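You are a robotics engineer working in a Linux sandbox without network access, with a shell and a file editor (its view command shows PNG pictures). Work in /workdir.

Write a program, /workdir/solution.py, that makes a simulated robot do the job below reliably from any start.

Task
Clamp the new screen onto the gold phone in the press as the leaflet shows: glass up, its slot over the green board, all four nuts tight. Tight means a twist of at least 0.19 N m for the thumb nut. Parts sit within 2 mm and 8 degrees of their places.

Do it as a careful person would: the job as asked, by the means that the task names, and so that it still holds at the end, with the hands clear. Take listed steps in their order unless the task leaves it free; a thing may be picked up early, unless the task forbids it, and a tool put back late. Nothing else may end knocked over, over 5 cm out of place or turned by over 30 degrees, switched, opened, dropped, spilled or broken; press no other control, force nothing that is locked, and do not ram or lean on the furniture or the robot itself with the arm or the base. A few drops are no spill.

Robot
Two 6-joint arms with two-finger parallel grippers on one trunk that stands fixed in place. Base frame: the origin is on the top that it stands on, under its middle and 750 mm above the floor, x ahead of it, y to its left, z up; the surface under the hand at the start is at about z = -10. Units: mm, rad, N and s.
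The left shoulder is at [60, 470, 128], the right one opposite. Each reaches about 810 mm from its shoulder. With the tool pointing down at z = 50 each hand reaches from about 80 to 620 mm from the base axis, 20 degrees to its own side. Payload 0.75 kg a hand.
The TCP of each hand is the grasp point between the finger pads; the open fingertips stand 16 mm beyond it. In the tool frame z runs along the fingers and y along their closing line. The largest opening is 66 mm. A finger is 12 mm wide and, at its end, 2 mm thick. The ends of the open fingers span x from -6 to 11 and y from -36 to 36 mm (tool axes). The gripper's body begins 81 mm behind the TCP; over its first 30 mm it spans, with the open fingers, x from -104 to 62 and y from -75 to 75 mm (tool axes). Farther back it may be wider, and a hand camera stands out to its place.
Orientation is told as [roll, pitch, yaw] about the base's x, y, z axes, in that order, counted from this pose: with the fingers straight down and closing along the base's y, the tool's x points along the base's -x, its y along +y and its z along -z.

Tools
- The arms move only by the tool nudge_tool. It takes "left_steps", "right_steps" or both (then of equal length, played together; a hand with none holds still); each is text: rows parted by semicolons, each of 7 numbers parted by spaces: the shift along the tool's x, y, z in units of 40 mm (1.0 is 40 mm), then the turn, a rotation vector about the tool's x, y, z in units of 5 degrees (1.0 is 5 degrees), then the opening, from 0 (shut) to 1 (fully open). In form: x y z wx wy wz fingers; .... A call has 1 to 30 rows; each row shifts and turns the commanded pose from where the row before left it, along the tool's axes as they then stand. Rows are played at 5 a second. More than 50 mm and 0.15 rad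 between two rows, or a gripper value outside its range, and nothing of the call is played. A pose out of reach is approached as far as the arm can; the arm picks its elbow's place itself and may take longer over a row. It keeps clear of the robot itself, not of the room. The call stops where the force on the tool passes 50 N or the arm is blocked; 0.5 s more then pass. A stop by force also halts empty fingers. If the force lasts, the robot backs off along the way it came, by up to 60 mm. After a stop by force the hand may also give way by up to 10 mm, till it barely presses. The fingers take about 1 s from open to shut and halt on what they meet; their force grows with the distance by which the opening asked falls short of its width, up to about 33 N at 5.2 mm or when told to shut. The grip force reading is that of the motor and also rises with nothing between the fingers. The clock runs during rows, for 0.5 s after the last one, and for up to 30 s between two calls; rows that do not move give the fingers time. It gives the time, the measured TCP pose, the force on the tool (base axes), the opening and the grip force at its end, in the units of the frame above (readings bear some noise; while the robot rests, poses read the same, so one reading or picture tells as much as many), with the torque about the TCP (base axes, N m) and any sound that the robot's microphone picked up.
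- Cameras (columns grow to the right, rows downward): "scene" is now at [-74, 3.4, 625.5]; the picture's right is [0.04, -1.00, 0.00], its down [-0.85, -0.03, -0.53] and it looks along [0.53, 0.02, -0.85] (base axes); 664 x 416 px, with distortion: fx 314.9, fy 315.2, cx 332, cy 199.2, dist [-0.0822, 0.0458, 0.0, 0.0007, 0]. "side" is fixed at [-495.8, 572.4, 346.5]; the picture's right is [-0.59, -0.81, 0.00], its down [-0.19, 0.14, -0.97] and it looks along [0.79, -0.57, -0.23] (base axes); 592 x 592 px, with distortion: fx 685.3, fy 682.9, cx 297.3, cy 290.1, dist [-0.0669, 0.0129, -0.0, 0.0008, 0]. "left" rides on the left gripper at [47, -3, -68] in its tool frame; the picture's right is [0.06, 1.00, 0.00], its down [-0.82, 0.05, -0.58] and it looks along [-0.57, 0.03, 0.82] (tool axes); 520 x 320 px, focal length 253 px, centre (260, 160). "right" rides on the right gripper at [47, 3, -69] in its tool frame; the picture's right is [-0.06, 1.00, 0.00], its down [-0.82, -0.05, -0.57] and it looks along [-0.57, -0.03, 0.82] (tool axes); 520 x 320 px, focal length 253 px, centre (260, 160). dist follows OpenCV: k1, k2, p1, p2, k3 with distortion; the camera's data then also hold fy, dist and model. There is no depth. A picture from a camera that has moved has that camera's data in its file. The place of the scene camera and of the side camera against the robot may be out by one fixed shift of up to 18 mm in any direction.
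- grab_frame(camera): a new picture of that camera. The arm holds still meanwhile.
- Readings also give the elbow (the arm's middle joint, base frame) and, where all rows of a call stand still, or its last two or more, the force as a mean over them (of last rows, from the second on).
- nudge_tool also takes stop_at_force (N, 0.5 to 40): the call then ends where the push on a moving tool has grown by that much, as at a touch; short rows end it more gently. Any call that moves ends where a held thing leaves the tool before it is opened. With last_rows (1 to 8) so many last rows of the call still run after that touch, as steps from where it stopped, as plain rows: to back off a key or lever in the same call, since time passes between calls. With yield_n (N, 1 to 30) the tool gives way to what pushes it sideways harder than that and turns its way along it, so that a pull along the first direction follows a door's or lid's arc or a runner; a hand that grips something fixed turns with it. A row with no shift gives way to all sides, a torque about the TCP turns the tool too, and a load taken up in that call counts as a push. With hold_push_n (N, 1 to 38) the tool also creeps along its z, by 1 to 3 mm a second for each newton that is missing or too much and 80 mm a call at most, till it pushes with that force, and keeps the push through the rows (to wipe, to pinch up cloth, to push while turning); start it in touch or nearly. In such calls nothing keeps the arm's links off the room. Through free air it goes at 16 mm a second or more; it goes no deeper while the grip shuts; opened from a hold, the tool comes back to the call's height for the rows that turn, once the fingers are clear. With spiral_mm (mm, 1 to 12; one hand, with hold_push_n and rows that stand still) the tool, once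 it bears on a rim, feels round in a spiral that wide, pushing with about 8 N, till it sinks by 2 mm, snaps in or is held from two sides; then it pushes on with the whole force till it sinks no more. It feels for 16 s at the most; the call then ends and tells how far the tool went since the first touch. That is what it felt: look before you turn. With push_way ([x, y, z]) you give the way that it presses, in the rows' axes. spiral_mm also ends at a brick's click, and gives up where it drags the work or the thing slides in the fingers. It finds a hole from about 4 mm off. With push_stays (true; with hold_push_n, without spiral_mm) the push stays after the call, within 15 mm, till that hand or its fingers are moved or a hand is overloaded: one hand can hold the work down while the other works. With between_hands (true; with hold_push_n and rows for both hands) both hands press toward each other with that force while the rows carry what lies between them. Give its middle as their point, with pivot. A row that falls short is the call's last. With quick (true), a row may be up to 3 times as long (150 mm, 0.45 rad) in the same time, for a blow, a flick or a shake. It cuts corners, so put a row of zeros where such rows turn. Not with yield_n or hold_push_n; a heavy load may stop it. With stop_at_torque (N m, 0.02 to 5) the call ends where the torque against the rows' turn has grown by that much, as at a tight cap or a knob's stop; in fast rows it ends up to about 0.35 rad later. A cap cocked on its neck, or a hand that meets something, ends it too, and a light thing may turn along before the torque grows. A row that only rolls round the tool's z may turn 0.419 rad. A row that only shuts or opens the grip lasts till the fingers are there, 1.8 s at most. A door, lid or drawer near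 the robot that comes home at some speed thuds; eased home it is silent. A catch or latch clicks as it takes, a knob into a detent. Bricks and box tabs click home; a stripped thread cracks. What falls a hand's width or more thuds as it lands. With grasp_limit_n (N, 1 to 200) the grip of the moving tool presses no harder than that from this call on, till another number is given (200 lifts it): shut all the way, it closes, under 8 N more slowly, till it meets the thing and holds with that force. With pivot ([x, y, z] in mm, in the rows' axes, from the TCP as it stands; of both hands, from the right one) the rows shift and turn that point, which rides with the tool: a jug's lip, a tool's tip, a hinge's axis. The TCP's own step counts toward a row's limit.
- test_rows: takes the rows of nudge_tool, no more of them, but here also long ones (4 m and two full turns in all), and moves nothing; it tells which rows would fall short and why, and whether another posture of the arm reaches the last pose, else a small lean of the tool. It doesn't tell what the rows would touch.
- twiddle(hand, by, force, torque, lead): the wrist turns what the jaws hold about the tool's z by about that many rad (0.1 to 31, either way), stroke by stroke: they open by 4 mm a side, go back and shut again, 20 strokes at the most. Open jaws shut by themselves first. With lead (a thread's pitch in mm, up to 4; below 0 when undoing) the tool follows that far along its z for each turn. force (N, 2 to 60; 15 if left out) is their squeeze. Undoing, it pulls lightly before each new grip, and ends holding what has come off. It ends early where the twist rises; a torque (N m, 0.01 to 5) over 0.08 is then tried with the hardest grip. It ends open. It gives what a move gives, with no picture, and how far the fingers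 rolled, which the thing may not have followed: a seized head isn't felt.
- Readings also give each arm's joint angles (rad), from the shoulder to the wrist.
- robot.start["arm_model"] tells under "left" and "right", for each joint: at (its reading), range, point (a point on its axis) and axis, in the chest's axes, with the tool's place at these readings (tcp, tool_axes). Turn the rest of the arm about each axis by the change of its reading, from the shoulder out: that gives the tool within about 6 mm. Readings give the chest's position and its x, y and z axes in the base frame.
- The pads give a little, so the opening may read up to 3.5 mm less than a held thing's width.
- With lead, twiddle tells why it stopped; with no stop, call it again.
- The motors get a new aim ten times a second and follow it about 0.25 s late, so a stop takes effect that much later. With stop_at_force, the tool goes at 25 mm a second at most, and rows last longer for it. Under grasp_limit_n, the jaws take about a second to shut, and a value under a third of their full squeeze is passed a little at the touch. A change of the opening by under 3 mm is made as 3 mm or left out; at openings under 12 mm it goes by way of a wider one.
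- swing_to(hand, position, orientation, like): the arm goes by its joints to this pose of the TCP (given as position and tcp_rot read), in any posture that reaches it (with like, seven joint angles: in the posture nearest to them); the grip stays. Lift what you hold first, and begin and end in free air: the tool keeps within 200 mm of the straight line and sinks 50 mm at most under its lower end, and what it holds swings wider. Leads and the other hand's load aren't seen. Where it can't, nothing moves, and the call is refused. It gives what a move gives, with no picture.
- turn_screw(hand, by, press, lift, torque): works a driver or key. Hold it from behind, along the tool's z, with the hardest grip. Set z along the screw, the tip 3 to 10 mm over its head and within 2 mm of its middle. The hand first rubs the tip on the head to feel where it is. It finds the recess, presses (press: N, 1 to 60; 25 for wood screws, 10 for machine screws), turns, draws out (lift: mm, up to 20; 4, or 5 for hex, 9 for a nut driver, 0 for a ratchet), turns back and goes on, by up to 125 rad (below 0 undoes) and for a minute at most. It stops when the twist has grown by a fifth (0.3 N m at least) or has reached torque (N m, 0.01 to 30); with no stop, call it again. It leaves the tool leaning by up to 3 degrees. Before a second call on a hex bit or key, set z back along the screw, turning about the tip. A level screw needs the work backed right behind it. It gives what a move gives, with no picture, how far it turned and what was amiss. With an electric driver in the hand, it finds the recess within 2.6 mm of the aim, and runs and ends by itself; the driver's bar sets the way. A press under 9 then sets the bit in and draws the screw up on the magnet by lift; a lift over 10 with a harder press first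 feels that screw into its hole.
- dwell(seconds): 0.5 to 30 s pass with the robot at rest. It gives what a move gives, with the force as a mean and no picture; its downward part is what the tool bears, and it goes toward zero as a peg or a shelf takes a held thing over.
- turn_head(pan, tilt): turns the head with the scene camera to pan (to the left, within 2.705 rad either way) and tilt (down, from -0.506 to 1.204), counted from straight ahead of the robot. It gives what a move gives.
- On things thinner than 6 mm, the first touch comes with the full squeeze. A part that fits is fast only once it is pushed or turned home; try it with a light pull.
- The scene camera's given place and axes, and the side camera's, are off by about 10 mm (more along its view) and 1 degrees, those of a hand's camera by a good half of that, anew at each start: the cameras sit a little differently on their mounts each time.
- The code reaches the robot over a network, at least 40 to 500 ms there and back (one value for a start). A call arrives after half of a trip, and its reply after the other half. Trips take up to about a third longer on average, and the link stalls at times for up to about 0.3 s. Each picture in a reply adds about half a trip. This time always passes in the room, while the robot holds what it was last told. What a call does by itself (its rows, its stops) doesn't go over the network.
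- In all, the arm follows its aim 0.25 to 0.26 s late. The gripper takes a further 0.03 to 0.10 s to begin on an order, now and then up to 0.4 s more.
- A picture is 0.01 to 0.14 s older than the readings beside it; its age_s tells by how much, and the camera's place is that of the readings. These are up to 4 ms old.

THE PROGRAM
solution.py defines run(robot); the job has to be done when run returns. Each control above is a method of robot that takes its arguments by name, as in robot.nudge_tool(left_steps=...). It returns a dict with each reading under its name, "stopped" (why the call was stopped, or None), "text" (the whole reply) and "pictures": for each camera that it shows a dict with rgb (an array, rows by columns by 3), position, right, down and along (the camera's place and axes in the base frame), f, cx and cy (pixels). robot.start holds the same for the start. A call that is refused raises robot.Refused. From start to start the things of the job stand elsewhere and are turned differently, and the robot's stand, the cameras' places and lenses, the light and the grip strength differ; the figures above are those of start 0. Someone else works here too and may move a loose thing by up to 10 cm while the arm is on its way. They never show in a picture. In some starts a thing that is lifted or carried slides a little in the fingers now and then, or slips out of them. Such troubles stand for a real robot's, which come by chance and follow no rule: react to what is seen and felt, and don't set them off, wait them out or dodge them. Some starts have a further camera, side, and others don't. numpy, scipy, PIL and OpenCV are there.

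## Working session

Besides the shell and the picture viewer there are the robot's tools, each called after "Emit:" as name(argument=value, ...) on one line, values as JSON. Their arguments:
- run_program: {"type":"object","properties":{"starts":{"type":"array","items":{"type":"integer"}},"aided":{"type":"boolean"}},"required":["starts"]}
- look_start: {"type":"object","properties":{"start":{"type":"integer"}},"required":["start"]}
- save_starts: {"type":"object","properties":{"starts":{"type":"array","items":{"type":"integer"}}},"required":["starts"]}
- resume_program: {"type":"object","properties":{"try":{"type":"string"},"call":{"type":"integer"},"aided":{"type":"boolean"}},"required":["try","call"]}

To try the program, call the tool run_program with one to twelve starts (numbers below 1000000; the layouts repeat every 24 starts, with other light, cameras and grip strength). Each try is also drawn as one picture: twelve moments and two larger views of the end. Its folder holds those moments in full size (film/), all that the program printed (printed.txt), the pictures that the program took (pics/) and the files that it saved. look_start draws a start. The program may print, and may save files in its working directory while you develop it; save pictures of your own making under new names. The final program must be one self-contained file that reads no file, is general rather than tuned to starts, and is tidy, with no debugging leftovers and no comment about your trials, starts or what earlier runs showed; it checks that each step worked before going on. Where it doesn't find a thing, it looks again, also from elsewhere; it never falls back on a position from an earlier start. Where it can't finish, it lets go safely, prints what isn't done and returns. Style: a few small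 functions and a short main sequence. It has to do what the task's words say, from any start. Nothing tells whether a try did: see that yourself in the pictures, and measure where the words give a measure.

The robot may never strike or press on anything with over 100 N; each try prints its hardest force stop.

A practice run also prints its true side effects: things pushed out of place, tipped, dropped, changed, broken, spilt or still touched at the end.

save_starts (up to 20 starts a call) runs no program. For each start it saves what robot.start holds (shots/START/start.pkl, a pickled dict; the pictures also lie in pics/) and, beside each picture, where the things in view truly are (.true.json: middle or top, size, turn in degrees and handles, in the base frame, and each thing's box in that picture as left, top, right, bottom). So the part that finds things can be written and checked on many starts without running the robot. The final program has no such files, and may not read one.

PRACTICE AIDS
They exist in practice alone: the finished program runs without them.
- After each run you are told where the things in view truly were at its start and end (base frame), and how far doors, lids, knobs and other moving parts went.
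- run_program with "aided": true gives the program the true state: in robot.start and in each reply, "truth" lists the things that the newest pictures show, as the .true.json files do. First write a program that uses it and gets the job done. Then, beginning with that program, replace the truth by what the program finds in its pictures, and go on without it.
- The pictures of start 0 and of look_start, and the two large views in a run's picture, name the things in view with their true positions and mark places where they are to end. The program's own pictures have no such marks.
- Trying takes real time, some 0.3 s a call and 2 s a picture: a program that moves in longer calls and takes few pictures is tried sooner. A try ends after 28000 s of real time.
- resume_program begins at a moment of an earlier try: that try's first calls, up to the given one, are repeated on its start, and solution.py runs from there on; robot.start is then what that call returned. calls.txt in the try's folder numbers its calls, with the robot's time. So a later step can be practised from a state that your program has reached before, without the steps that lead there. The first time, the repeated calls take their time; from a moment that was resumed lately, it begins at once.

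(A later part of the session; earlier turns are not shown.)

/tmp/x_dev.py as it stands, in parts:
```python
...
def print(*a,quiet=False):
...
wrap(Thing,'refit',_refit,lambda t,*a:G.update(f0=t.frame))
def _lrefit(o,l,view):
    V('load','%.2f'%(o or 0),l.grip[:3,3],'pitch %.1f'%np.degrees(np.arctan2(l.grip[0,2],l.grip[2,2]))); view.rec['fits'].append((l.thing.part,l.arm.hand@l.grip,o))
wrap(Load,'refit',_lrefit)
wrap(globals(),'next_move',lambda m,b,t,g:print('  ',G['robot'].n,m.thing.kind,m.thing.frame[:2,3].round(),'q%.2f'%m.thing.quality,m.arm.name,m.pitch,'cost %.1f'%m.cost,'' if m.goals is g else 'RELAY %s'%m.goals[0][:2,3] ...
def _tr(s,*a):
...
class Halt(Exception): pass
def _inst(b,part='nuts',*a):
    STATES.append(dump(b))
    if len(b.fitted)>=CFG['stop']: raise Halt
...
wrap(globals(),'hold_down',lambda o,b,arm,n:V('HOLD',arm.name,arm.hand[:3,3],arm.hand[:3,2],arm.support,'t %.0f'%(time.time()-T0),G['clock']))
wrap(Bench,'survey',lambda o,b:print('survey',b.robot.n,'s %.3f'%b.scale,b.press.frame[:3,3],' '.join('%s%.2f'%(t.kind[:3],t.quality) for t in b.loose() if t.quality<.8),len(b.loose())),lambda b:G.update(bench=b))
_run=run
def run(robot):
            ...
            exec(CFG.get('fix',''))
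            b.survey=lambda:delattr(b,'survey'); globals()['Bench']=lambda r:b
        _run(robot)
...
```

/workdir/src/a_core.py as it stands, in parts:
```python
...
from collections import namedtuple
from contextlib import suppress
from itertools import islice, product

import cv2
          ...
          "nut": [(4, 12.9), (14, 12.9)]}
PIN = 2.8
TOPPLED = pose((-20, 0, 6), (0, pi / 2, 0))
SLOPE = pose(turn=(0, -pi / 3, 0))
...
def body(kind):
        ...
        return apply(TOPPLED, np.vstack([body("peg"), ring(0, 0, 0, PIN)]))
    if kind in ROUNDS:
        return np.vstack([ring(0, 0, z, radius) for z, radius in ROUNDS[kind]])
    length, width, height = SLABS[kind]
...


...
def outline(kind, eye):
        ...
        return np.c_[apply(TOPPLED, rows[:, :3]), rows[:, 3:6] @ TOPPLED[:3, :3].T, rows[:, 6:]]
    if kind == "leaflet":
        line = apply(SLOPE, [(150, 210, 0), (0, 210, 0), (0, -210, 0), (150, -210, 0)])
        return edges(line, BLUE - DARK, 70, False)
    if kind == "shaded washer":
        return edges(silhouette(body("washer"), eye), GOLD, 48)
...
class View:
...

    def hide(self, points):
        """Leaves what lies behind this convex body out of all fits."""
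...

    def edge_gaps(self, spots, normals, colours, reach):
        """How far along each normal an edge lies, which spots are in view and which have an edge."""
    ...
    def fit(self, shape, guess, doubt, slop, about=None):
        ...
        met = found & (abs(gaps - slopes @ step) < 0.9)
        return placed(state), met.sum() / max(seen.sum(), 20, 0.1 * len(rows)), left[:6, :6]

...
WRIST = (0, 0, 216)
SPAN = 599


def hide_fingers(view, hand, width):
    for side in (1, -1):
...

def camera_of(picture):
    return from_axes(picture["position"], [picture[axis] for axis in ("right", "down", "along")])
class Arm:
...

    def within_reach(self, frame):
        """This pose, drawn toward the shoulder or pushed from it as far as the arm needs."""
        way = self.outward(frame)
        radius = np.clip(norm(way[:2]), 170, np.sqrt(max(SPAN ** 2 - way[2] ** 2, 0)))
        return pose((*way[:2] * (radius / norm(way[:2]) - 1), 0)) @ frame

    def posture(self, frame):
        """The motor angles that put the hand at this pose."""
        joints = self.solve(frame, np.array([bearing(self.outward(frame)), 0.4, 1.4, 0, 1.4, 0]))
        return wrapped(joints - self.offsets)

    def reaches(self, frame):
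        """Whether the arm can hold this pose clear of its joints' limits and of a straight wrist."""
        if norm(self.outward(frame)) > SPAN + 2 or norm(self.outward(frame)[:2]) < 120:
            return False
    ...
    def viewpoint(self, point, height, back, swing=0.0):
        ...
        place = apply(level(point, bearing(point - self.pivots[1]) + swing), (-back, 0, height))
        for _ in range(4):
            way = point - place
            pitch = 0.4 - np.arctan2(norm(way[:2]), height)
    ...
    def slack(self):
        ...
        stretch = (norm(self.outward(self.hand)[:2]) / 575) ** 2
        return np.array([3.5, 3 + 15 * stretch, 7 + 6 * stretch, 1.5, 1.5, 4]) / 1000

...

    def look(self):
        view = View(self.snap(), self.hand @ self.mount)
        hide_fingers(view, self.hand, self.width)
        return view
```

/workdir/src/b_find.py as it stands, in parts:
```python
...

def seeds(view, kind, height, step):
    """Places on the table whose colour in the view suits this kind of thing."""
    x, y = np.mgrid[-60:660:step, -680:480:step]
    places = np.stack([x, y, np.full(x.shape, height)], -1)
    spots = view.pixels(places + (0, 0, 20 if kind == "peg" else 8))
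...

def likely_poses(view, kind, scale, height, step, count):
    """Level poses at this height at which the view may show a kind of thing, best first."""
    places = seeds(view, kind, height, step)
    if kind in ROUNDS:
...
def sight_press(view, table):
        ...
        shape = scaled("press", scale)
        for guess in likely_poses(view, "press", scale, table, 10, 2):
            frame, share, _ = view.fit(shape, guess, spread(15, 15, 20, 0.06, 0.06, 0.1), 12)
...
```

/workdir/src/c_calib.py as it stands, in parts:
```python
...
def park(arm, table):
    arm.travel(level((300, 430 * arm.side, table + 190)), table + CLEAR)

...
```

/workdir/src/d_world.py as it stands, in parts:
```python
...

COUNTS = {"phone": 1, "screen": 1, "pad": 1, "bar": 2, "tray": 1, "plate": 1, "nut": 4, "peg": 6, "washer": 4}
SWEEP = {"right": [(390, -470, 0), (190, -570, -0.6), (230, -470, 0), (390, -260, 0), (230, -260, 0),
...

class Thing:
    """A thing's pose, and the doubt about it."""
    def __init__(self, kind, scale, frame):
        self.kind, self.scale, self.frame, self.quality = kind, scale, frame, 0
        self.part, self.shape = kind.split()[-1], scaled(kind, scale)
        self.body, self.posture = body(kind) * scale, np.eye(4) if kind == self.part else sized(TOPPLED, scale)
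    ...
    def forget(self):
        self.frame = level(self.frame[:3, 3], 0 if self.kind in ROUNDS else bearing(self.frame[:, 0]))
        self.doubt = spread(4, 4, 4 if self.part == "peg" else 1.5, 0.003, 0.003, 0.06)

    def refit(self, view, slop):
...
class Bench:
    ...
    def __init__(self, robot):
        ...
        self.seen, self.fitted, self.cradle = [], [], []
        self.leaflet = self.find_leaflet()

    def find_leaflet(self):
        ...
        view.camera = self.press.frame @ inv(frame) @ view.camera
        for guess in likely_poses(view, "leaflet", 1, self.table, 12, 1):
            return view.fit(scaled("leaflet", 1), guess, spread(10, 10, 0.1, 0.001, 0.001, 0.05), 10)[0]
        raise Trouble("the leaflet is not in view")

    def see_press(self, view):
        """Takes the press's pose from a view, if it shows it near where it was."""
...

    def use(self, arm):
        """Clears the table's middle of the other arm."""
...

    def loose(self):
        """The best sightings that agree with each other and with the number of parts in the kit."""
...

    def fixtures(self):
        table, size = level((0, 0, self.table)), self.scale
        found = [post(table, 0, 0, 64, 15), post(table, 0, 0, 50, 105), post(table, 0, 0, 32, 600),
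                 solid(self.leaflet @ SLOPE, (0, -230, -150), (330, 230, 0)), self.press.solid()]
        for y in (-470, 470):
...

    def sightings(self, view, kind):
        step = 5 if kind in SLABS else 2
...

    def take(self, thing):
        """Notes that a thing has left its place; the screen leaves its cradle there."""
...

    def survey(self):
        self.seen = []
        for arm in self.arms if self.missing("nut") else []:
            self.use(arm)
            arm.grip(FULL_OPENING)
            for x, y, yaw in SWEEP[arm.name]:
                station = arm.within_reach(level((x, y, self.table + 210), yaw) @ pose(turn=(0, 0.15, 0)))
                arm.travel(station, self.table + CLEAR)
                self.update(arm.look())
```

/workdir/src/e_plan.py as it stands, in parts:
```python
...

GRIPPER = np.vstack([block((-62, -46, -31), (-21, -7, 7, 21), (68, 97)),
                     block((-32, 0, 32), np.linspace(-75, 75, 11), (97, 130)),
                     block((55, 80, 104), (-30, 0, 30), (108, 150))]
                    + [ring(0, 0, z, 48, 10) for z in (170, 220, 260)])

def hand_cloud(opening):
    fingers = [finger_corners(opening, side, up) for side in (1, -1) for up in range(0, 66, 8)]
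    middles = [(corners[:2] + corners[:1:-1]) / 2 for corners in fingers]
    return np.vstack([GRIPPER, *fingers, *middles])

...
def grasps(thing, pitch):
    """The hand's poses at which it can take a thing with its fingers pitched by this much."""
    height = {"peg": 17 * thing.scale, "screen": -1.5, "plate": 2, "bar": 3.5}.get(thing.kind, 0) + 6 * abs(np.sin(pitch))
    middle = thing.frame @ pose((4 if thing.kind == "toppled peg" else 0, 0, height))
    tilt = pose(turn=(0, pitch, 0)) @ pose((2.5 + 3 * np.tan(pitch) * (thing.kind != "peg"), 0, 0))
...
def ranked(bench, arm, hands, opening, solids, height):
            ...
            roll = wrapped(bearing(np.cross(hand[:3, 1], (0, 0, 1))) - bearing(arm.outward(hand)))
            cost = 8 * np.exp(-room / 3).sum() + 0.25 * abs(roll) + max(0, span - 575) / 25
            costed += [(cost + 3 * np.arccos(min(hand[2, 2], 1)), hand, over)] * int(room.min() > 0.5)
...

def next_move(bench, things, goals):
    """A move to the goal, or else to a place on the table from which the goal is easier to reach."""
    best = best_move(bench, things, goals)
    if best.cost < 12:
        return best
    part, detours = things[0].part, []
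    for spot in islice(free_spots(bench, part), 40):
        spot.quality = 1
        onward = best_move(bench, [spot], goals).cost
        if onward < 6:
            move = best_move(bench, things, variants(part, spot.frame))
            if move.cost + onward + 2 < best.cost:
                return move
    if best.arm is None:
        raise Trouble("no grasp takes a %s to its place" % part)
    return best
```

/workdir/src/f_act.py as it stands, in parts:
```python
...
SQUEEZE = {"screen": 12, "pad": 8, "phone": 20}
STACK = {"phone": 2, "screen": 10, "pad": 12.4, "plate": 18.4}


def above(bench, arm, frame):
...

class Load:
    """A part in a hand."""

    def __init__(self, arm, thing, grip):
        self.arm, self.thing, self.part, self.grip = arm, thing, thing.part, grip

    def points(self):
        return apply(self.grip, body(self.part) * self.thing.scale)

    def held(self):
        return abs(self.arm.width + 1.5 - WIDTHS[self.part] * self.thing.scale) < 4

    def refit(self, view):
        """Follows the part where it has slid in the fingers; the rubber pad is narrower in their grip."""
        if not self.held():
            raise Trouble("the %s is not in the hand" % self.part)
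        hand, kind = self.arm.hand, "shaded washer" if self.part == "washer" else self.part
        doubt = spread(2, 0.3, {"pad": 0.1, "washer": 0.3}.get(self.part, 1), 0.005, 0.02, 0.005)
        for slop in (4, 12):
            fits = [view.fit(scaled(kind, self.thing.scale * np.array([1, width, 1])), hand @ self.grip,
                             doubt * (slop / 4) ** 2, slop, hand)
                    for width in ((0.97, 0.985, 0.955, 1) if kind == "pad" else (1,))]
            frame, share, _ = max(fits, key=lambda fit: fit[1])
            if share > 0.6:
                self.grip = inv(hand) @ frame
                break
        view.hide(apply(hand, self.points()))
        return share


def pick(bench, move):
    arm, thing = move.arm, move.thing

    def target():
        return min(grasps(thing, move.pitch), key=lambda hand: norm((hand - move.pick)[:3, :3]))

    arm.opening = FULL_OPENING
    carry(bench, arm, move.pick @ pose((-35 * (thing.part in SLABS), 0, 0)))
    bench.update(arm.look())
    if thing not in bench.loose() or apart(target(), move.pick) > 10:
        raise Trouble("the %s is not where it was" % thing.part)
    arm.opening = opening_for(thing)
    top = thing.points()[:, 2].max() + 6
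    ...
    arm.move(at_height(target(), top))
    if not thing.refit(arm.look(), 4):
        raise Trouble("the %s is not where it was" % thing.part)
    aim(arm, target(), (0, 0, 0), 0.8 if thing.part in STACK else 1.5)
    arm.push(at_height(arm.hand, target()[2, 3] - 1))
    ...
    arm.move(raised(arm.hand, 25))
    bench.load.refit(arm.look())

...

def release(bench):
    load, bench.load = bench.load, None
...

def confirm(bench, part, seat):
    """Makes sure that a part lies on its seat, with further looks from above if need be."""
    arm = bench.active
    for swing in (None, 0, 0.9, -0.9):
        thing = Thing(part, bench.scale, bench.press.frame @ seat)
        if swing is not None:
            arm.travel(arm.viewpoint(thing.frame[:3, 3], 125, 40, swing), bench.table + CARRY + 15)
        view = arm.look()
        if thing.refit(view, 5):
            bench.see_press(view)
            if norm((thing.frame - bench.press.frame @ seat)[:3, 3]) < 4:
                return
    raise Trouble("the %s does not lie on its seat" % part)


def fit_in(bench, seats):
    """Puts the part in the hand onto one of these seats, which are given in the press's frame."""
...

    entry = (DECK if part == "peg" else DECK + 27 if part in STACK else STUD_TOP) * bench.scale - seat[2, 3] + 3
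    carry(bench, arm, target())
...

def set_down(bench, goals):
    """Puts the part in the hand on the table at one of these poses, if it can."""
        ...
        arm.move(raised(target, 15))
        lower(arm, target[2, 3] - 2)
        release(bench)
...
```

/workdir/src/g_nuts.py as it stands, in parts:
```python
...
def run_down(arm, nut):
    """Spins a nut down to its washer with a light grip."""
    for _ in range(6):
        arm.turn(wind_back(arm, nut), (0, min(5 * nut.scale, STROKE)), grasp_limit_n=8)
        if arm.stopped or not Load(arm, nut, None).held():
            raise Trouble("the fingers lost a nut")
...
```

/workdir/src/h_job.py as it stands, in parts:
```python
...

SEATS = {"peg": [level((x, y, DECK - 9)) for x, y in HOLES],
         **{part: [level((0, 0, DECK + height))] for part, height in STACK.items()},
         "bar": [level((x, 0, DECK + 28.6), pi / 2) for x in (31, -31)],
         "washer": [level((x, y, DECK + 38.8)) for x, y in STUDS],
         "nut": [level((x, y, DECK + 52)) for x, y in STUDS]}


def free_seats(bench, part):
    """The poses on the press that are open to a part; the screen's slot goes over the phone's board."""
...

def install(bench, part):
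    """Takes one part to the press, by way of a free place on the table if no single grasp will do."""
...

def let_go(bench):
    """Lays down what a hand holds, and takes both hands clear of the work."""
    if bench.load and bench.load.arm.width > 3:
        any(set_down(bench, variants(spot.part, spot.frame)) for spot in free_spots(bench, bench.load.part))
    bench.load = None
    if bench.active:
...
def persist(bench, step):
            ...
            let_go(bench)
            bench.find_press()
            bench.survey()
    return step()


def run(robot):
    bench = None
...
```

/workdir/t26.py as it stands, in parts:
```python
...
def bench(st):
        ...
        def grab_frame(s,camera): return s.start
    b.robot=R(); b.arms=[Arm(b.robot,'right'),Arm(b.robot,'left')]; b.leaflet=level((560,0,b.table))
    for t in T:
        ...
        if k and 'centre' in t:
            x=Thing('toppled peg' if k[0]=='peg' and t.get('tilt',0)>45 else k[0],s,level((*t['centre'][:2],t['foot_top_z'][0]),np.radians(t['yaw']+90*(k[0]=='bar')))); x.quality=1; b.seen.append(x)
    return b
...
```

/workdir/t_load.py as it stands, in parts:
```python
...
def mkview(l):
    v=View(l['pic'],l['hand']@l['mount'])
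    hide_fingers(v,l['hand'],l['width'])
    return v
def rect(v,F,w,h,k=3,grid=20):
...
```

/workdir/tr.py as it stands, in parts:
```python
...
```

```bash
cd /workdir
cp -r src src_ctx4; python - <<'E'
def sub(p,a,b,c=1):
    s=open(p).read(); assert s.count(a)>=1,(p,a); open(p,'w').write(s.replace(a,b) if c==0 else s.replace(a,b,c))
def between(p,a,b,new):
    s=open(p).read(); i=s.index(a); j=s.index(b,i) if b else len(s); open(p,'w').write(s[:i]+new+s[j:])
open('ed.py','w').write('''def sub(p,a,b):
    p=__import__('glob').glob('/workdir/src/'+p+'*')[0] if len(p)==1 else p
    s=open(p).read(); assert s.count(a)==1,(p,a,s.count(a)); open(p,'w').write(s.replace(a,b))
def between(p,a,b,new):
    p=__import__('glob').glob('/workdir/src/'+p+'*')[0] if len(p)==1 else p
    s=open(p).read(); i=s.index(a); j=s.index(b,i+1) if b else len(s); open(p,'w').write(s[:i]+new+s[j:])
''')
from ed import *
sub('a','from contextlib import suppress\n','from contextlib import suppress\nfrom copy import copy\n')
sub('a','''    if kind == "shaded washer":''','''    if kind == "corner":
        return edges([(-450, 0, 0), (0, 0, 0), (0, 300, 0)], GOLD, 80, False)
    if kind == "shaded washer":''')
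between('a','    def hide(self, points)','    def edge_gaps','''    def without(self, bodies):
        """This view, with what lies behind these convex bodies left out of all fits."""
        view = copy(self)
        view.free = self.free.copy()
        for points in bodies:
            hull = cv2.convexHull(np.int32(np.clip(self.pixels(points), -9999, 9999)))
            cv2.fillConvexPoly(view.free, hull, 0)
            cv2.polylines(view.free, [hull], True, 0, 7)
        return view

''')
sub('a','max(seen.sum(), 20, 0.1 * len(rows))','max(seen.sum(), 10, 0.1 * len(rows))')
between('a','def hide_fingers','def camera_of','''def finger_bodies(width):
    for side in (1, -1):
        corners = [finger_corners(width, side, up) for up in (0, 45)]
        yield np.vstack(corners + [corners[1] + (-8, 0, 5)])
        yield block((-22, 16), side * (width / 2 + np.array([8, 34])), (56, 85))


''')
between('a','    def within_reach','    def posture','''    def within_reach(self, frame):
        """This pose, drawn in as far as the arm needs, or pushed out till the elbow is clear of the wall."""
        way, radii = self.outward(frame), np.arange(160, 400, 5)
        heading = way[:2] / norm(way[:2])
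        lean = np.arctan2(way[2], radii) + np.arccos(np.minimum(np.hypot(way[2], radii) / SPAN, 1)) + 0.28
        nearest = radii[np.argmax(50 * abs(heading[0]) - 320 * np.cos(lean) * heading[1] < 125)]
        radius = np.clip(norm(way[:2]), nearest, np.sqrt(max(SPAN ** 2 - way[2] ** 2, 0)))
        return pose((*heading * radius - way[:2], 0)) @ frame

''')
sub('a','''        if norm(self.outward(frame)) > SPAN + 2 or norm(self.outward(frame)[:2]) < 120:''','''        if apart(self.within_reach(frame), frame) > 2:''')
sub('a','3 + 15 * stretch, 7 + 6 * stretch','6 + 9 * stretch, 5 + 4 * stretch')
between('a','    def look(self)',None,'''    def look(self):
        picture = self.snap()
        return View(picture, self.hand @ self.mount).without(apply(self.hand, points)
                                                             for points in finger_bodies(self.width))
''')
sub('a','''PIN = 2.8
''','''STACK = {"phone": 2, "screen": 10, "pad": 12.4, "plate": 18.4}
PIN = 2.8
''')

sub('b','''def seeds(view, kind, height, step):
    """Places on the table whose colour in the view suits this kind of thing."""''','''def seeds(view, kind, floor, step):
    """Places whose colour in the view suits this kind of thing; floor gives their heights."""''')
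sub('b','np.stack([x, y, np.full(x.shape, height)], -1)','np.stack(np.broadcast_arrays(x, y, floor(x, y)), -1)')
sub('b','''def likely_poses(view, kind, scale, height, step, count):
    """Level poses at this height at which the view may show a kind of thing, best first."""
    places = seeds(view, kind, height, step)''','''def likely_poses(view, kind, scale, floor, step, count):
    """Level poses at which the view may show a kind of thing, best first."""
    places = seeds(view, kind, floor, step)''')
sub('b','likely_poses(view, "press", scale, table, 10, 2)','likely_poses(view, "press", scale, lambda x, y: table, 10, 2)')
sub('c','430 * arm.side','400 * arm.side')

between('d','SWEEP =','class Thing','''SWEEP = {"right": [(390, -430, 0), (190, -570, -0.6), (230, -450, 0), (390, -250, 0), (230, -250, 0),
                   (30, -200, -0.4), (60, -200, 1.5), (110, -50, 0), (250, -50, 0), (390, -50, 0)],
         "left": [(390, 310, 0), (230, 310, 0), (70, 300, -0.3), (60, 250, -1.5), (110, 130, 0),
                  (250, 130, 0), (390, 130, 0)]}


''')
sub('d','''        self.doubt = spread(4, 4, 4 if self.part == "peg" else 1.5, 0.003, 0.003, 0.06)
''','''        height, slant = 4 if self.part == "peg" else 1.5, 0.15 if self.kind == "toppled peg" else 0.003
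        self.doubt = spread(4, 4, height, 0.003, slant, 0.06)
''')
sub('d','''        self.leaflet = self.find_leaflet()
''','''        self.leaflet, self.corner = self.find_leaflet(), self.find_corner(self.arms[0])
''')
sub('d','likely_poses(view, "leaflet", 1, self.table, 12, 1)','likely_poses(view, "leaflet", 1, self.floor, 12, 1)')
between('d','    def see_press','    def use(self','''    def find_corner(self, arm):
        """The table's far right corner, where two walls meet."""
        arm.move(level((300, -380, self.table + 230), -0.5))
        view, shape = arm.look(), scaled("corner", 1)
        x, y, yaws = block(range(560, 900, 12), range(-950, -450, 12), np.linspace(-0.3, 0.3, 25)).T
        guess = view.match(shape, np.array([0, 0, 2000]), np.c_[x, y, self.floor(x, y)], yaws, 12)[0][0]
        return view.fit(shape, guess, spread(10, 10, 0.1, 0.001, 0.001, 0.05), 15)[0]

    def see_press(self, view):
        """Takes the press's pose from a view, if it shows it near where it was."""
        return self.press.refit(view.without(thing.points() for thing in self.placed()), 5)

    def find_press(self):
        """Looks for the press from above, in case it has been moved; gives the view that shows it."""
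        old = self.press.frame
        arm = min(self.arms, key=lambda arm: norm(arm.outward(old)))
        shifts = block(range(-130, 131, 5), range(-130, 131, 5), np.linspace(-0.8, 0.8, 27))
        places, yaws = old[:3, 3] + shifts * (1, 1, 0), bearing(old[:, 0]) + shifts[:, 2]
        self.use(arm)
        arm.opening = FULL_OPENING
        for swing in (0, 0.8, -0.8):
            arm.travel(arm.viewpoint(old[:3, 3], 200, 50, swing), self.table + CLEAR)
            view = arm.look()
            self.press.frame = view.match(self.press.shape, apply(inv(old), view.eye), places, yaws, 4)[0][0]
            self.press.forget()
            if self.see_press(view) > 0.7:
                return view
        self.press.frame = old
        raise Trouble("the press was not found again")

    def seated(self, view, part, seat):
        """Whether a view shows a part on this seat of the press."""
        thing = Thing(part, self.scale, self.press.frame @ seat)
        thing.doubt[2, 2] = 0.1 if part == "peg" else 2
        return thing.refit(view, 5) and norm((thing.frame - self.press.frame @ seat)[:3, 3]) < 4

    def take_stock(self):
        """Looks at the press anew: where it is, which holes have pegs, and what lies on and around it."""
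        view = self.find_press()
        if self.missing("bar") == COUNTS["bar"]:
            holes = [sized(seat, self.scale) for seat in SEATS["peg"]]
            self.fitted = ([("peg", seat) for seat in holes if self.seated(view, "peg", seat)]
                           + [(part, seat) for part, seat in self.fitted if part != "peg"])
        self.update(view)

''')
sub('d','''COUNTS = {''','''SEATS = {"peg": [level((x, y, DECK - 9)) for x, y in HOLES],
         **{part: [level((0, 0, DECK + height))] for part, height in STACK.items()},
         "bar": [level((x, 0, DECK + 28.6), pi / 2) for x in (31, -31)],
         "washer": [level((x, y, DECK + 38.8)) for x, y in STUDS],
         "nut": [level((x, y, DECK + 52)) for x, y in STUDS]}
COUNTS = {''')
between('h','SEATS = {','def free_seats','')
sub('d','''                 solid(self.leaflet @ SLOPE, (0, -230, -150), (330, 230, 0)), self.press.solid()]''','''                 solid(self.leaflet @ SLOPE, (0, -230, -150), (330, 230, 0)), self.press.solid(),
                 solid(self.corner, (-900, -300, 0), (0, 20, 700)), solid(self.corner, (-15, 0, 0), (300, 1500, 700))]''')
between('d','    def sightings','    def take(self','''    def floor(self, x, y):
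        """The height of the table, the press or its stack at these places."""
        heights = np.full(x.shape, self.table)
        for thing in [self.press] + [thing for thing in self.placed() if thing.kind in STACK]:
            local = apply(inv(thing.frame), np.stack([x, y, heights], -1))
            heights[(abs(local) < thing.body.max(0))[..., :2].all(-1)] = thing.points()[:, 2].max()
        return heights

    def sightings(self, view, kind):
        step, count = (5, 3) if kind in SLABS else (2, 8)
        lift = HOLDER * (kind == "screen" and not self.cradle)
        taken = [thing for thing in self.placed() if thing.kind in kind]
        for guess in likely_poses(view, kind, self.scale, lambda x, y: self.floor(x, y) + lift, step, count):
            thing = Thing(kind, self.scale, guess)
            thing.quality = thing.refit(view, step) * contrast(view, thing.shape, thing.frame)
            clear = gaps(thing.points().mean(0)[None], self.fixtures()).min() > 0
            if thing.quality > 0.35 and clear and not any(map(thing.overlaps, taken)):
                yield thing

    def update(self, view):
        """Takes in what a view shows of the loose things, and drops those that are gone."""
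        view = view.without([apply(self.leaflet @ SLOPE, block((5, 220), (-220, 220), 0))])
        for kind in [part for part in COUNTS if self.missing(part)] + ["toppled peg"] * bool(self.missing("peg")):
            fresh = list(self.sightings(view, kind))
            for thing in [thing for thing in self.seen if thing.kind == kind]:
                again = max((new for new in fresh if apart(thing.frame, new.frame) < 12),
                            key=lambda new: new.quality, default=None)
                fresh = [new for new in fresh if apart(thing.frame, new.frame) >= 12]
                if again and again.quality > thing.quality - 0.1:
                    thing.frame, thing.doubt, thing.quality = again.frame, again.doubt, again.quality
                elif not again and thing.shown(view) > 0.9 and apart(thing.frame, view.camera) < 0.7 * view.eye[2]:
                    self.seen.remove(thing)
            self.seen += fresh

''')
between('d','    def survey',None,'''    def survey(self):
        """Looks over the whole table, from those stations that are clear of the walls."""
        self.seen = []
        for arm in self.arms:
            self.use(arm)
            arm.grip(FULL_OPENING)
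            for x, y, yaw in SWEEP[arm.name]:
                station = arm.within_reach(level((x, y, self.table + 210), yaw) @ pose(turn=(0, 0.15, 0)))
                if gaps(apply(station, GRIPPER), self.fixtures()).min() > 5:
                    arm.travel(station, self.table + CLEAR)
                    self.update(arm.look())
''')
s=open('src/e_plan.py').read(); i=s.index('\n\nGRIPPER ='); j=s.index('\n\n\ndef hand_cloud'); g=s[i+2:j]; open('src/e_plan.py','w').write(s[:i]+s[j+1:])
sub('a','SPAN = 599\n','SPAN = 599\n'+g+'\n')
sub('e','max(0, span - 575) / 25','max(0, span - 555) / 20')
between('e','def next_move',None,'''def next_move(bench, things, goals):
    """A move to the goal, or else to a place on the table from which the goal is easier to reach."""
    for group in ([thing for thing in things if thing.kind == "toppled peg"], things):
        best = best_move(bench, group, goals)
        if best.cost < 12:
            return best
    alike = [thing for thing in things if thing.kind == things[0].kind]
    for spot in islice(free_spots(bench, alike[0].kind), 40):
        onward = best_move(bench, [spot], goals).cost
        if onward < 9:
            move = best_move(bench, alike, variants(spot.part, spot.frame @ spot.posture))
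            if move.cost + onward + 2 < best.cost:
                return move
    if best.arm is None:
        raise Trouble("no grasp takes a %s to its place" % things[0].part)
    return best
''')
sub('d','kind, scale, frame, 0\n','kind, scale, frame, 1\n')

sub('f','STACK = {"phone": 2, "screen": 10, "pad": 12.4, "plate": 18.4}\n','')
sub('f','''    for _ in range(4):
        miss''','''    for _ in range(6):
        miss''')
between('f','class Load','def pick','''class Load:
    """A part in a hand."""

    def __init__(self, arm, thing, grip):
        self.arm, self.thing, self.part, self.grip = arm, thing, thing.part, grip
        self.slide = spread(2, 0.3, {"pad": 0.1, "washer": 0.3}.get(self.part, 1), 0.005, 0.02, 0.005)
        self.doubt = self.slide / (4 if self.part == "peg" else 1)

    @property
    def frame(self):
        return self.arm.hand @ self.grip

    def points(self):
        return apply(self.grip, body(self.part) * self.thing.scale)

    def fit(self, view, doubt, slop, swivel=0.0):
        """Fits the part's outline near its last place; the rubber pad is narrower in the grip."""
        hand, kind = self.arm.hand, "shaded washer" if self.part == "washer" else self.part
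        guess = hand @ pose(turn=(0, swivel, 0)) @ self.grip
        return max((view.fit(scaled(kind, self.thing.scale * np.array([1, width, 1])), guess, doubt, slop, hand)
                    for width in ((0.97, 0.985, 0.955, 1) if kind == "pad" else (1,))), key=lambda fit: fit[1])

    def look(self):
        """Follows the part where it has slid or swivelled in the fingers; gives the view past it."""
        view = self.arm.look()
        if not holds(self.arm, self.thing):
            raise Trouble("the %s is not in the hand" % self.part)
        fits = [self.fit(view, self.doubt, 2 * self.doubt[0, 0] ** 0.5)]
        if fits[0][1] < 0.85:
            fits += [self.fit(view, self.slide, 4), self.fit(view, 9 * self.slide, 12)]
        if fits[0][1] < 0.5 and self.part == "peg":
            fits += [self.fit(view, spread(2, 0.3, 2, 0.005, 0.15, 0.005), 3, swivel)
                     for swivel in (0.3, -0.3, 0.6, -0.6, 0.9, -0.9)]
        frame, share, doubt = max(fits, key=lambda fit: fit[1] + 0.15 * (fit is fits[0]))
        if share > 0.6:
            self.grip, self.doubt = inv(self.arm.hand) @ frame, doubt + self.slide / 25
        return view.without([apply(self.arm.hand, self.points())])


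def holds(arm, thing):
    return abs(arm.width + 1.5 - WIDTHS[thing.part] * thing.scale) < 4


''')
sub('f','''    bench.update(arm.look())
    if thing not in bench.loose() or apart(target(), move.pick) > 10:
        raise Trouble("the %s is not where it was" % thing.part)
''','''    bench.update(arm.look())
    if thing not in bench.loose() or apart(target(), move.pick) > 10:
        raise Trouble("the %s is not where it was" % thing.part)
''')
sub('f','''    if not thing.refit(arm.look(), 4):
        raise''','''    if not thing.refit(arm.look(), 4):
        bench.seen.remove(thing)
        raise''')
between('f','    bench.load.refit(arm.look())','def release','''    bench.load.look()


def lower(arm, height):
    """Lowers the hand to a height with a gentle push; tells whether it got there."""
    start = arm.hand
    for beyond in (2.5, 4.5, 6.5):
        if arm.hand[2, 3] > height:
            arm.push(at_height(start, height - beyond))
        if arm.support > 8 or arm.stopped:
            break
    return arm.hand[2, 3] <= height


''')
between('f','def confirm','def fit_in','''def confirm(bench, part, seat):
    """Makes sure that a part lies on its seat, with further looks from above if need be."""
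    arm, place = bench.active, apply(bench.press.frame, seat[:3, 3])
    for swing in (None, 0, 0.9, -0.9):
        if swing is not None:
            arm.travel(arm.viewpoint(place, 125, 40, swing), bench.table + CARRY + 15)
        view = arm.look()
        bench.see_press(view)
        if bench.seated(view, part, seat):
            return bench.fitted.append((part, seat))
    raise Trouble("the %s does not lie on its seat" % part)


''')
between('f','    entry = (DECK if','def set_down','''    depth = (DECK if part == "peg" else DECK + 27 if part in STACK else STUD_TOP) * bench.scale - seat[2, 3]
    carry(bench, arm, target())
    bench.press.forget()
    if not bench.see_press(load.look()) and part not in STACK:
        raise Trouble("the press is not where it was")
    arm.move(raised(target(), max(depth + 18, bench.table + OVER_STUDS - 5 - target()[2, 3])))
    for _ in range(6):
        arm.move(raised(target(), depth + 4))
        if not bench.see_press(load.look()):
            raise Trouble("the press is not where it was")
        aim(arm, target(), load.grip[:3, 3], 0.7 if part == "peg" else 1)
        for height in np.linspace(depth - 1.2, 2, int(depth // 15) + 2):
            if not lower(arm, target()[2, 3] + max(0, load.grip[2, 3]) + height):
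                break
        if part == "peg":
            load.look()
        off = inv(bench.press.frame @ seat) @ load.frame
        if off[2, 2] < 0.97:
            raise Trouble("the %s has turned in the fingers" % part)
        if off[2, 3] < max(3.5, depth - 9) and norm(off[:2, 3]) < 4:
            release(bench)
            return confirm(bench, part, seat)
        arm.move(raised(arm.hand, 12))
    raise Trouble("the %s does not go in" % part)


''')
sub('f','lower(arm, target[2, 3] - 2)','lower(arm, target[2, 3])')
s=open('src/g_nuts.py').read(); open('src/g_nuts.py','w').write(s.replace('Load(arm, nut, None).held()','holds(arm, nut)'))
between('h','def install','def let_go','''def install(bench):
    """Takes the next part to the press, by way of a free place on the table if no single grasp will do."""
    part = next(filter(bench.missing, SEATS))
    seats = free_seats(bench, part)
    for _ in range(3):
        if not bench.loose(part):
            bench.survey()
        if not bench.loose(part):
            raise Trouble("no loose %s is in view" % part)
        goals = bench.press.frame @ seats
        move = next_move(bench, bench.loose(part), goals)
        pick(bench, move)
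        if move.goals is goals:
            return fit_in(bench, seats)
        if not set_down(bench, move.goals):
            break
    raise Trouble("the %s cannot be brought to the press" % part)


''')
between('d','    def loose(self)','    def fixtures','''    def loose(self, wanted=None):
        """The best sightings that agree with each other and with the number of parts in the kit."""
        chosen = []
        for part in COUNTS:
            rivals = [thing for thing in self.seen if thing.part == part]
            room = len(chosen) + self.missing(part)
            for thing in sorted(rivals, key=lambda rival: 0.1 * (rival.kind != part) - rival.quality):
                if len(chosen) < room and not any(map(thing.overlaps, chosen)):
                    chosen.append(thing)
        return [thing for thing in chosen if wanted in (None, thing.part)]

''')
sub('h','''        any(set_down(bench, variants(spot.part, spot.frame)) for spot in free_spots(bench, bench.load.part))
''','''        kind = "toppled peg" if bench.load.part == "peg" and bench.load.grip[2, 2] < 0.8 else bench.load.part
        any(set_down(bench, variants(spot.part, spot.frame @ spot.posture)) for spot in free_spots(bench, kind))
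''')
sub('h','''            bench.find_press()
            bench.survey()
''','''            bench.take_stock()
''')
sub('h','''    for _ in range(4):
        try:''','''    for _ in range(6):
        try:''')
sub('h','''        bench.survey()
        for part in SEATS:
            while bench.missing(part):
                persist(bench, lambda: install(bench, part))
''','''        while any(map(bench.missing, SEATS)):
            persist(bench, lambda: install(bench))
''')
# harness
between('x_dev.py','def _lrefit',"wrap(globals(),'next_move'","""def _lfit(o,l,view,*a): G.setdefault('lf',[]).append(o[1])
def _llook(o,l):
    V('load',' '.join('%.2f'%x for x in G['lf']),l.grip[:3,3],'pitch %.1f'%np.degrees(np.arctan2(l.grip[0,2],l.grip[2,2]))); o.rec['fits'].append((l.thing.part,l.frame,max(G['lf'])))
    if l.__dict__.setdefault('g0',l.grip) is not l.grip and norm((l.g0-l.grip)[:3,3])>2 or max(G['lf'])<=.6: print('   slid?',G['robot'].n,l.part,(l.grip-l.g0)[:3,3],'%.2f'%max(G['lf']),quiet=True)
    l.g0=l.grip; G['lf']=[]
wrap(Load,'fit',_lfit); wrap(Load,'look',_llook)
""")
sub('x_dev.py',"""def _inst(b,part='nuts',*a):
""","""def _inst(b):
    G['bench']=b; part=next(filter(b.missing,SEATS),'nuts')
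""")
sub('x_dev.py',"b.survey=lambda:delattr(b,'survey'); ","")
sub('x_dev.py',"b.press.frame[:3,3],' '","b.press.frame[:3,3],b.corner[:2,3].round(),'%.1f'%np.degrees(bearing(b.corner[:,0])),' '")
sub('t_load.py',"""    v=View(l['pic'],l['hand']@l['mount'])
    hide_fingers(v,l['hand'],l['width'])
    return v""","""    return View(l['pic'],l['hand']@l['mount']).without(apply(l['hand'],p) for p in finger_bodies(l['width']))""")
sub('t26.py',"b.leaflet=level((560,0,b.table))","b.corner,b.leaflet=pickle.load(open('rooms.pkl','rb'))[st]\n    if st==3: b.corner=level((700,-660,b.table),-.09)")
E
./mk; python t26.py; cat t17.py
```

```text
1424 solution.py
0: toppled peg l 0.6 6 | peg l 0.45 5 | phone r 0 9 | 5s
1: pad r -0.15 10 | 6s
2: peg l 0.45 5 | phone r 0 10 | 6s
3: phone l 0 9 | pad r 0.72 13 RELAY| FAIL bar [ 452. -101.] 87.0| 15s
4: 6s
5: phone r 0 9 | 8s
6: phone r 0 10 | 8s
7: peg l -0.45 4 | 5s
8: phone r 0 10 | 6s
9: 11s
10: phone r 0 10 | pad r -0.3 9 | 6s
11: peg l -0.15 4 | peg l 0.6 7 | 6s
12: peg l -0.15 4 | 6s
13: 5s
14: peg l 0.6 6 | FAIL peg [250.  13.] 133.0| phone r 0 9 | 21s
15: 6s
16: peg l 0.6 6 | phone r 0 9 | 6s
17: 6s
18: phone r 0 9 | 5s
19: phone r -0.3 14 | bar r 0.6 5 | 19s
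20: phone r 0 10 | 5s
21: FAIL plate [ 514. -306.] 1.0| 17s
22: 6s
23: 5s
from t_load import *
from tr import truth
import sys
def fake(st,run='011'):
    D=pickle.load(open(f'runs/{run}_start{st}/log.pkl','rb'))
    b=Bench.__new__(Bench); b.scale=D['scale']; b.table=D['press'][2,3]; b.press=Thing('press',b.scale,D['press']); b.seen=[];b.fitted=[];b.active=None;b.cradle=[]
    class R:
        start=pickle.load(open(f'shots/{st%24}/start.pkl','rb'))
        def turn_head(s,**k): pass
        def grab_frame(s,camera): return {'pictures':{'scene':D['scene']}}
    b.robot=R(); b.arms=[Arm(b.robot,'right'),Arm(b.robot,'left')]; b.leaflet=b.find_leaflet(); return b,D
if __name__=='__main__':
  for st in(14,17,20,2,7):
    b,D=fake(st); t0=time.time()
    for l in D['log']: b.update(mkview(l))
    L=b.loose(); T=truth(st); tp=[t for t in T if 'press' in t['name'].split()][0]; off=b.press.frame[:2,3]-tp['centre'][:2]
    print(st,'%.0fs'%(time.time()-t0),' '.join('%s%.2f'%(t.kind[:3],t.quality) for t in L))
    print('   rest',' '.join('%s%.2f'%(t.kind[:3],t.quality) for t in b.seen if t not in L and t.quality>.45 and not any(t.overlaps(o) for o in L)))
    for t in T:
        k=[k for k in COUNTS if k in t['name'].split()]
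        if k and 'centre' in t:
            d=min([norm(x.frame[:2,3]-off-t['centre'][:2]) for x in L if x.part==k[0]],default=999)
            if d>12: print('   MISS',t['name'],t['centre'],d)
```

```bash
cd /workdir && cat > t29.py <<'E'
from t26 import *
out=[]
for st in map(int,sys.argv[1:]):
    b=bench(st); p=b.robot.start['pictures']['scene']; v=View(p,camera_of(p)); pr=b.press
    fr=v.fit(pr.shape,pr.frame,spread(10,10,14,.015,.015,.015),25,v.camera)[0]; v.camera=pr.frame@inv(fr)@v.camera
    o=draw(v,[(scaled('leaflet',1),b.leaflet),(pr.shape,pr.frame)],3); c=v.pixels(np.array([400,-80,0.]))*3
    out.append(cv2.getRectSubPix(o,(800,480),tuple(map(float,c)))); print(st,b.scale,b.leaflet[:2,3],np.degrees(bearing(b.leaflet[:,0])))
mont(out,'v/a.png',2,rot=False)
E
python t29.py 21 3 14 19; python - <<'E'
from tr import truth
print({t['name'] for st in range(24) for t in truth(st)})
for st in range(24):
    for t in truth(st):
        if 'leaf' in t['name'] or 'card' in t['name']: print(st,t)
E
```

```text
21 1.0222222222222221 [456.62 -27.38] 1.5948737077428916
3 0.9722222222222222 [478.31   0.27] -5.218917701300027
14 0.9555555555555556 [505.74 -69.04] 6.000953955366266
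19 0.9277777777777778 [514.22 -14.65] 1.4051876500125686
{'gold phone', 'yellow washer', 'brass peg', 'pressure plate', 'blue rubber pad', 'press base', 'red clamp bar', 'new screen'}
```

View /workdir/v/a.png

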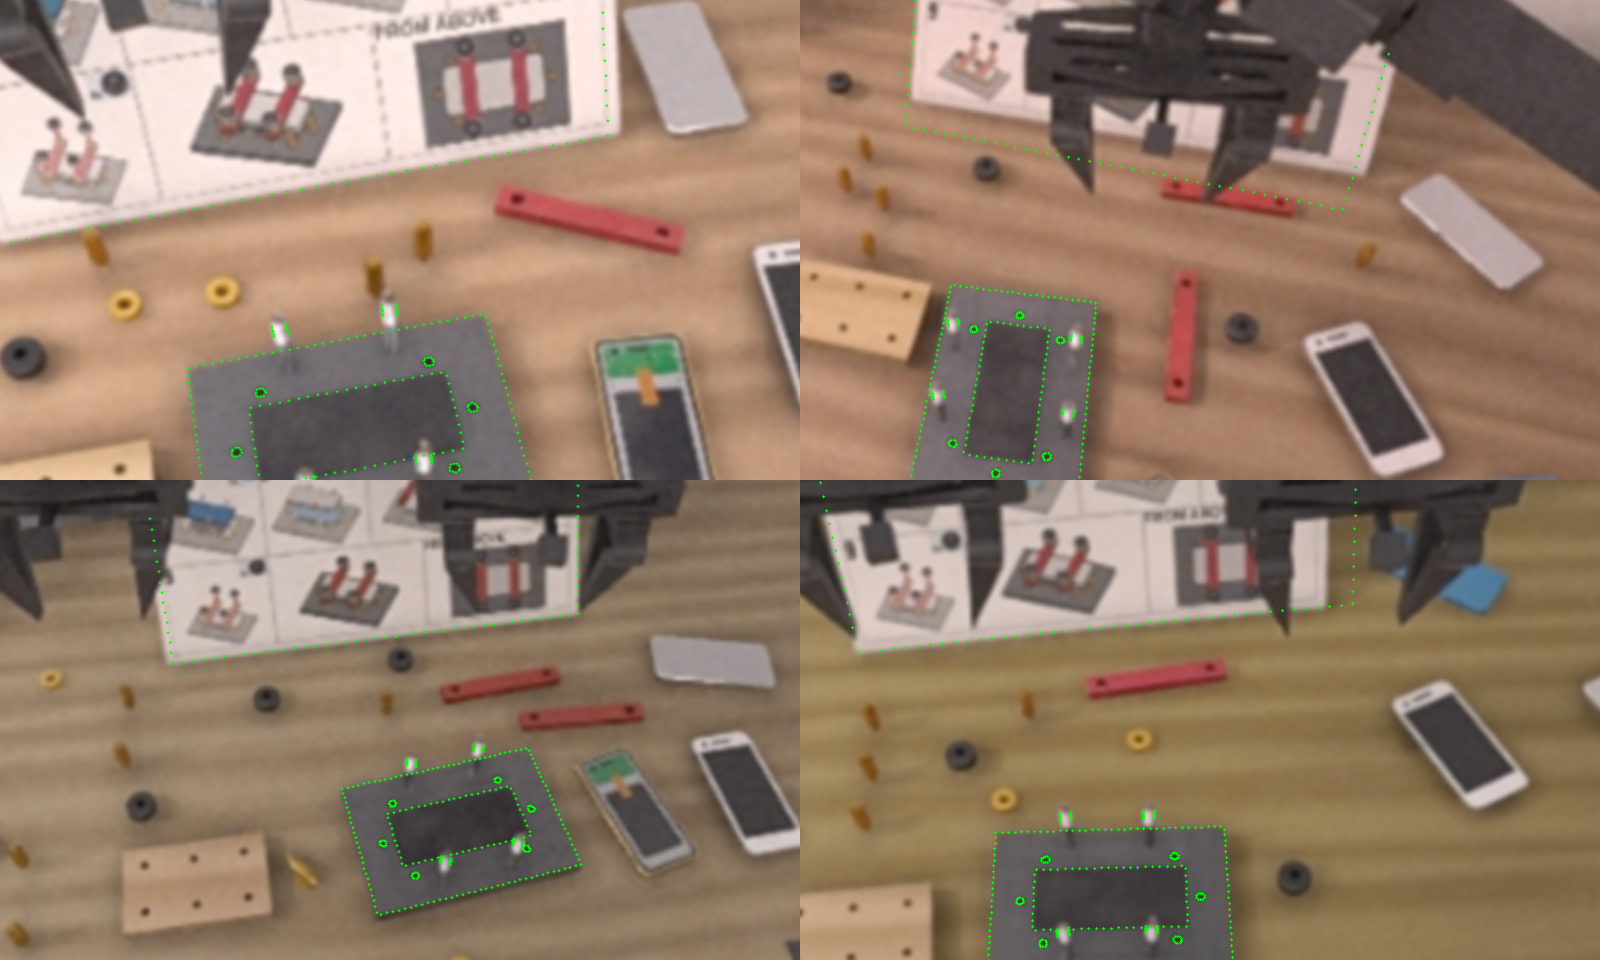

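```bash
cd /workdir && python - <<'E'
from ed import *
sub('a','[(150, 210, 0), (0, 210, 0), (0, -210, 0), (150, -210, 0)]','[(150, 216, 0), (0, 216, 0), (0, -216, 0), (150, -216, 0)]')
sub('a','''    if kind in ROUNDS:
        return np.vstack([ring''','''    if kind == "leaflet":
        return apply(SLOPE, block((5, 220), (-216, 216), 0))
    if kind in ROUNDS:
        return np.vstack([ring''')
between('d','        for guess in likely_poses(view, "leaflet"','        raise Trouble("the leaflet','''        for guess in likely_poses(view, "leaflet", self.scale, self.floor, 12, 3):
            leaflet = Thing("leaflet", self.scale, guess)
            if leaflet.refit(view, 12):
                return leaflet
''')
sub('d','''solid(self.leaflet @ SLOPE, (0, -230, -150), (330, 230, 0)), self.press.solid(),''','''solid(self.leaflet.frame @ SLOPE, (0, -222 * size, -150), (330, 222 * size, 3)), self.press.solid(),''')
sub('d','''        view = view.without([apply(self.leaflet @ SLOPE, block((5, 220), (-220, 220), 0))])
''','''        self.leaflet.forget()
        self.leaflet.refit(view, 15)
        view = view.without([self.leaflet.points()])
''')
sub('e','if onward < 9:','if onward < 12:')
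sub('t26.py',"b.corner=level((700,-660,b.table),-.09)","b.corner=level((700,-660,b.table),-.09); b.leaflet=pose((38,-10,0))@b.leaflet\n    b.leaflet=Thing('leaflet',s,b.leaflet)")
E
./mk; python t26.py 3 21; cat > t30.py <<'E'
from t26 import *
b=bench(14); t=[t for t in b.loose() if t.kind=='toppled peg'][0]; b.seen=[x for x in b.seen if x.kind!='peg']; print(t.frame[:3,3],b.table,[(x.kind,x.frame[:3,3]) for x in b.seen if apart(x.frame,t.frame)<60]); print([x for x in truth(14) if x.get('tilt',0)>45])
goals=b.press.frame@free_seats(b,'peg')
for arm in b.arms:
    print(arm.name,[(p,round(next(ranked(b,arm,grasps(t,p),opening_for(t),b.solids(t),OVER_PEGS),[99])[0],1)) for p in PITCHES])
print(best_move(b,[t],goals).cost)
for spot in islice(free_spots(b,t.kind),16): print(spot.frame[:2,3],'%.1f'%best_move(b,[spot],goals).cost,'%.1f'%best_move(b,[t],variants('peg',spot.frame@spot.posture)).cost)
E
python t30.py
```

```text
1430 solution.py
3: phone l 0 9 | pad r 0.72 13 RELAY| 6s
21: FAIL plate [ 514. -306.] 1.0| 17s
[250.  13.   2.] -1.0 [('toppled peg', array([250.,  13.,   2.])), ('washer', array([247.,  10.,  -1.]))]
[{'name': 'brass peg', 'centre': [250.0, 13.0, 10.0], 'size': [11.0, 11.0, 34.0], 'yaw': 133.0, 'tilt': 90, 'foot_top_z': [2.0, 18.0]}]
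right [(0, 99), (-0.15, 99), (-0.3, 99), (0.3, 99), (-0.45, 99), (0.45, 99), (-0.6, 99), (0.6, 99), (-0.72, 99), (0.72, 99)]
left [(0, 99), (-0.15, 99), (-0.3, 99), (0.3, 99), (-0.45, 99), (0.45, 99), (-0.6, 99), (0.6, 99), (-0.72, 99), (0.72, 99)]
inf
[ 375. -105.] 6.1 inf
[ 375. -105.] 11.0 inf
[375. -70.] 5.9 inf
[375. -70.] 9.4 inf
[375. -70.] inf inf
[375. -70.] 9.4 inf
[375. -70.] 6.1 inf
[ 200. -210.] inf inf
[ 200. -210.] 5.8 inf
[375. -35.] inf inf
[375. -35.] 7.6 inf
[375. -35.] 5.9 inf
[375. -35.] 7.0 inf
[375. -35.] 9.8 inf
[375. -35.] 10.0 inf
[375. -35.] 7.2 inf
```

```bash
cd /workdir && python - <<'E'
from ed import *
between('e','    height = {"peg": 17','    middle = thing','''    heights = {"peg": 17 * thing.scale, "toppled peg": 3 - 4 * abs(pitch), "screen": -1.5, "plate": 2, "bar": 3.5}
    height = heights.get(thing.kind, 0) + 6 * abs(np.sin(pitch))
''')
sub('t17.py',"b.leaflet=b.find_leaflet(); return","b.leaflet=b.find_leaflet(); b.corner=pickle.load(open('rooms.pkl','rb'))[st][0]; return")
sub('t26.py',"level((*t['centre'][:2],t['foot_top_z'][0])","level((*t['centre'][:2],t['centre'][2]-5.8*s if t.get('tilt',0)>45 else t['foot_top_z'][0])")
E
cat > t30.py <<'E'
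from t17 import *
b,D=fake(14); out=[]
for l in D['log']:
    v=mkview(l); c=v.pixels(np.array([250,13,b.table+10.]))
    if View.read(v.free,c[None])[0]>.9:
        S=[t for k in('toppled peg','washer','peg') for t in b.sightings(v,k) if norm(t.frame[:2,3]-(250,13))<30]
        print([(t.kind,t.frame[:3,3]-(0,0,b.table),'%.2f'%t.quality,t.frame[:3,0]) for t in S])
        out.append(cv2.getRectSubPix(draw(v,[(t.shape,t.frame) for t in S],6),(300,300),tuple(map(float,c*6))))
mont(out,'v/a.png',5,rot=False)
from t26 import bench
b=bench(21); t=b.loose('plate')[0]; b.seen=[t]
for arm in b.arms[:1]:
    print(arm.name,[(p,round(next(ranked(b,arm,grasps(t,p),opening_for(t),b.solids(t),OVER_PEGS),[99])[0],1)) for p in PITCHES])
goals=b.press.frame@free_seats(b,'plate')
for spot in islice(free_spots(b,t.kind),8): print(spot.frame[:2,3],'%.1f'%best_move(b,[spot],goals).cost,'%.1f'%best_move(b,[t],variants('plate',spot.frame@spot.posture)).cost)
E
python t30.py
```

```text
[('toppled peg', array([247.95,  13.28,   1.24]), '0.45', array([-0.79, -0.61, -0.07])), ('washer', array([242.76,   9.17,  -0.19]), '0.40', array([1., 0., 0.])), ('peg', array([237.75,   8.36,   2.  ]), '0.47', array([ 1.  , -0.01, -0.  ]))]
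[('toppled peg', array([249.03,   9.22,   0.96]), '0.38', array([-0.68, -0.73,  0.  ]))]
[('toppled peg', array([243.8 ,   4.42,  -2.75]), '0.43', array([0.66, 0.74, 0.14]))]
right [(0, 99), (-0.15, 99), (-0.3, 99), (0.3, 99), (-0.45, 99), (0.45, 99), (-0.6, 99), (0.6, 99), (-0.72, 99), (0.72, 99)]
[130. -35.] 3.1 inf
[130. -35.] 3.1 inf
[130.   0.] 3.1 inf
[130.   0.] 3.1 inf
[130. -70.] 1.6 inf
[130. -70.] 1.6 inf
[130.  35.] 2.9 inf
[130.  35.] 2.9 inf
```

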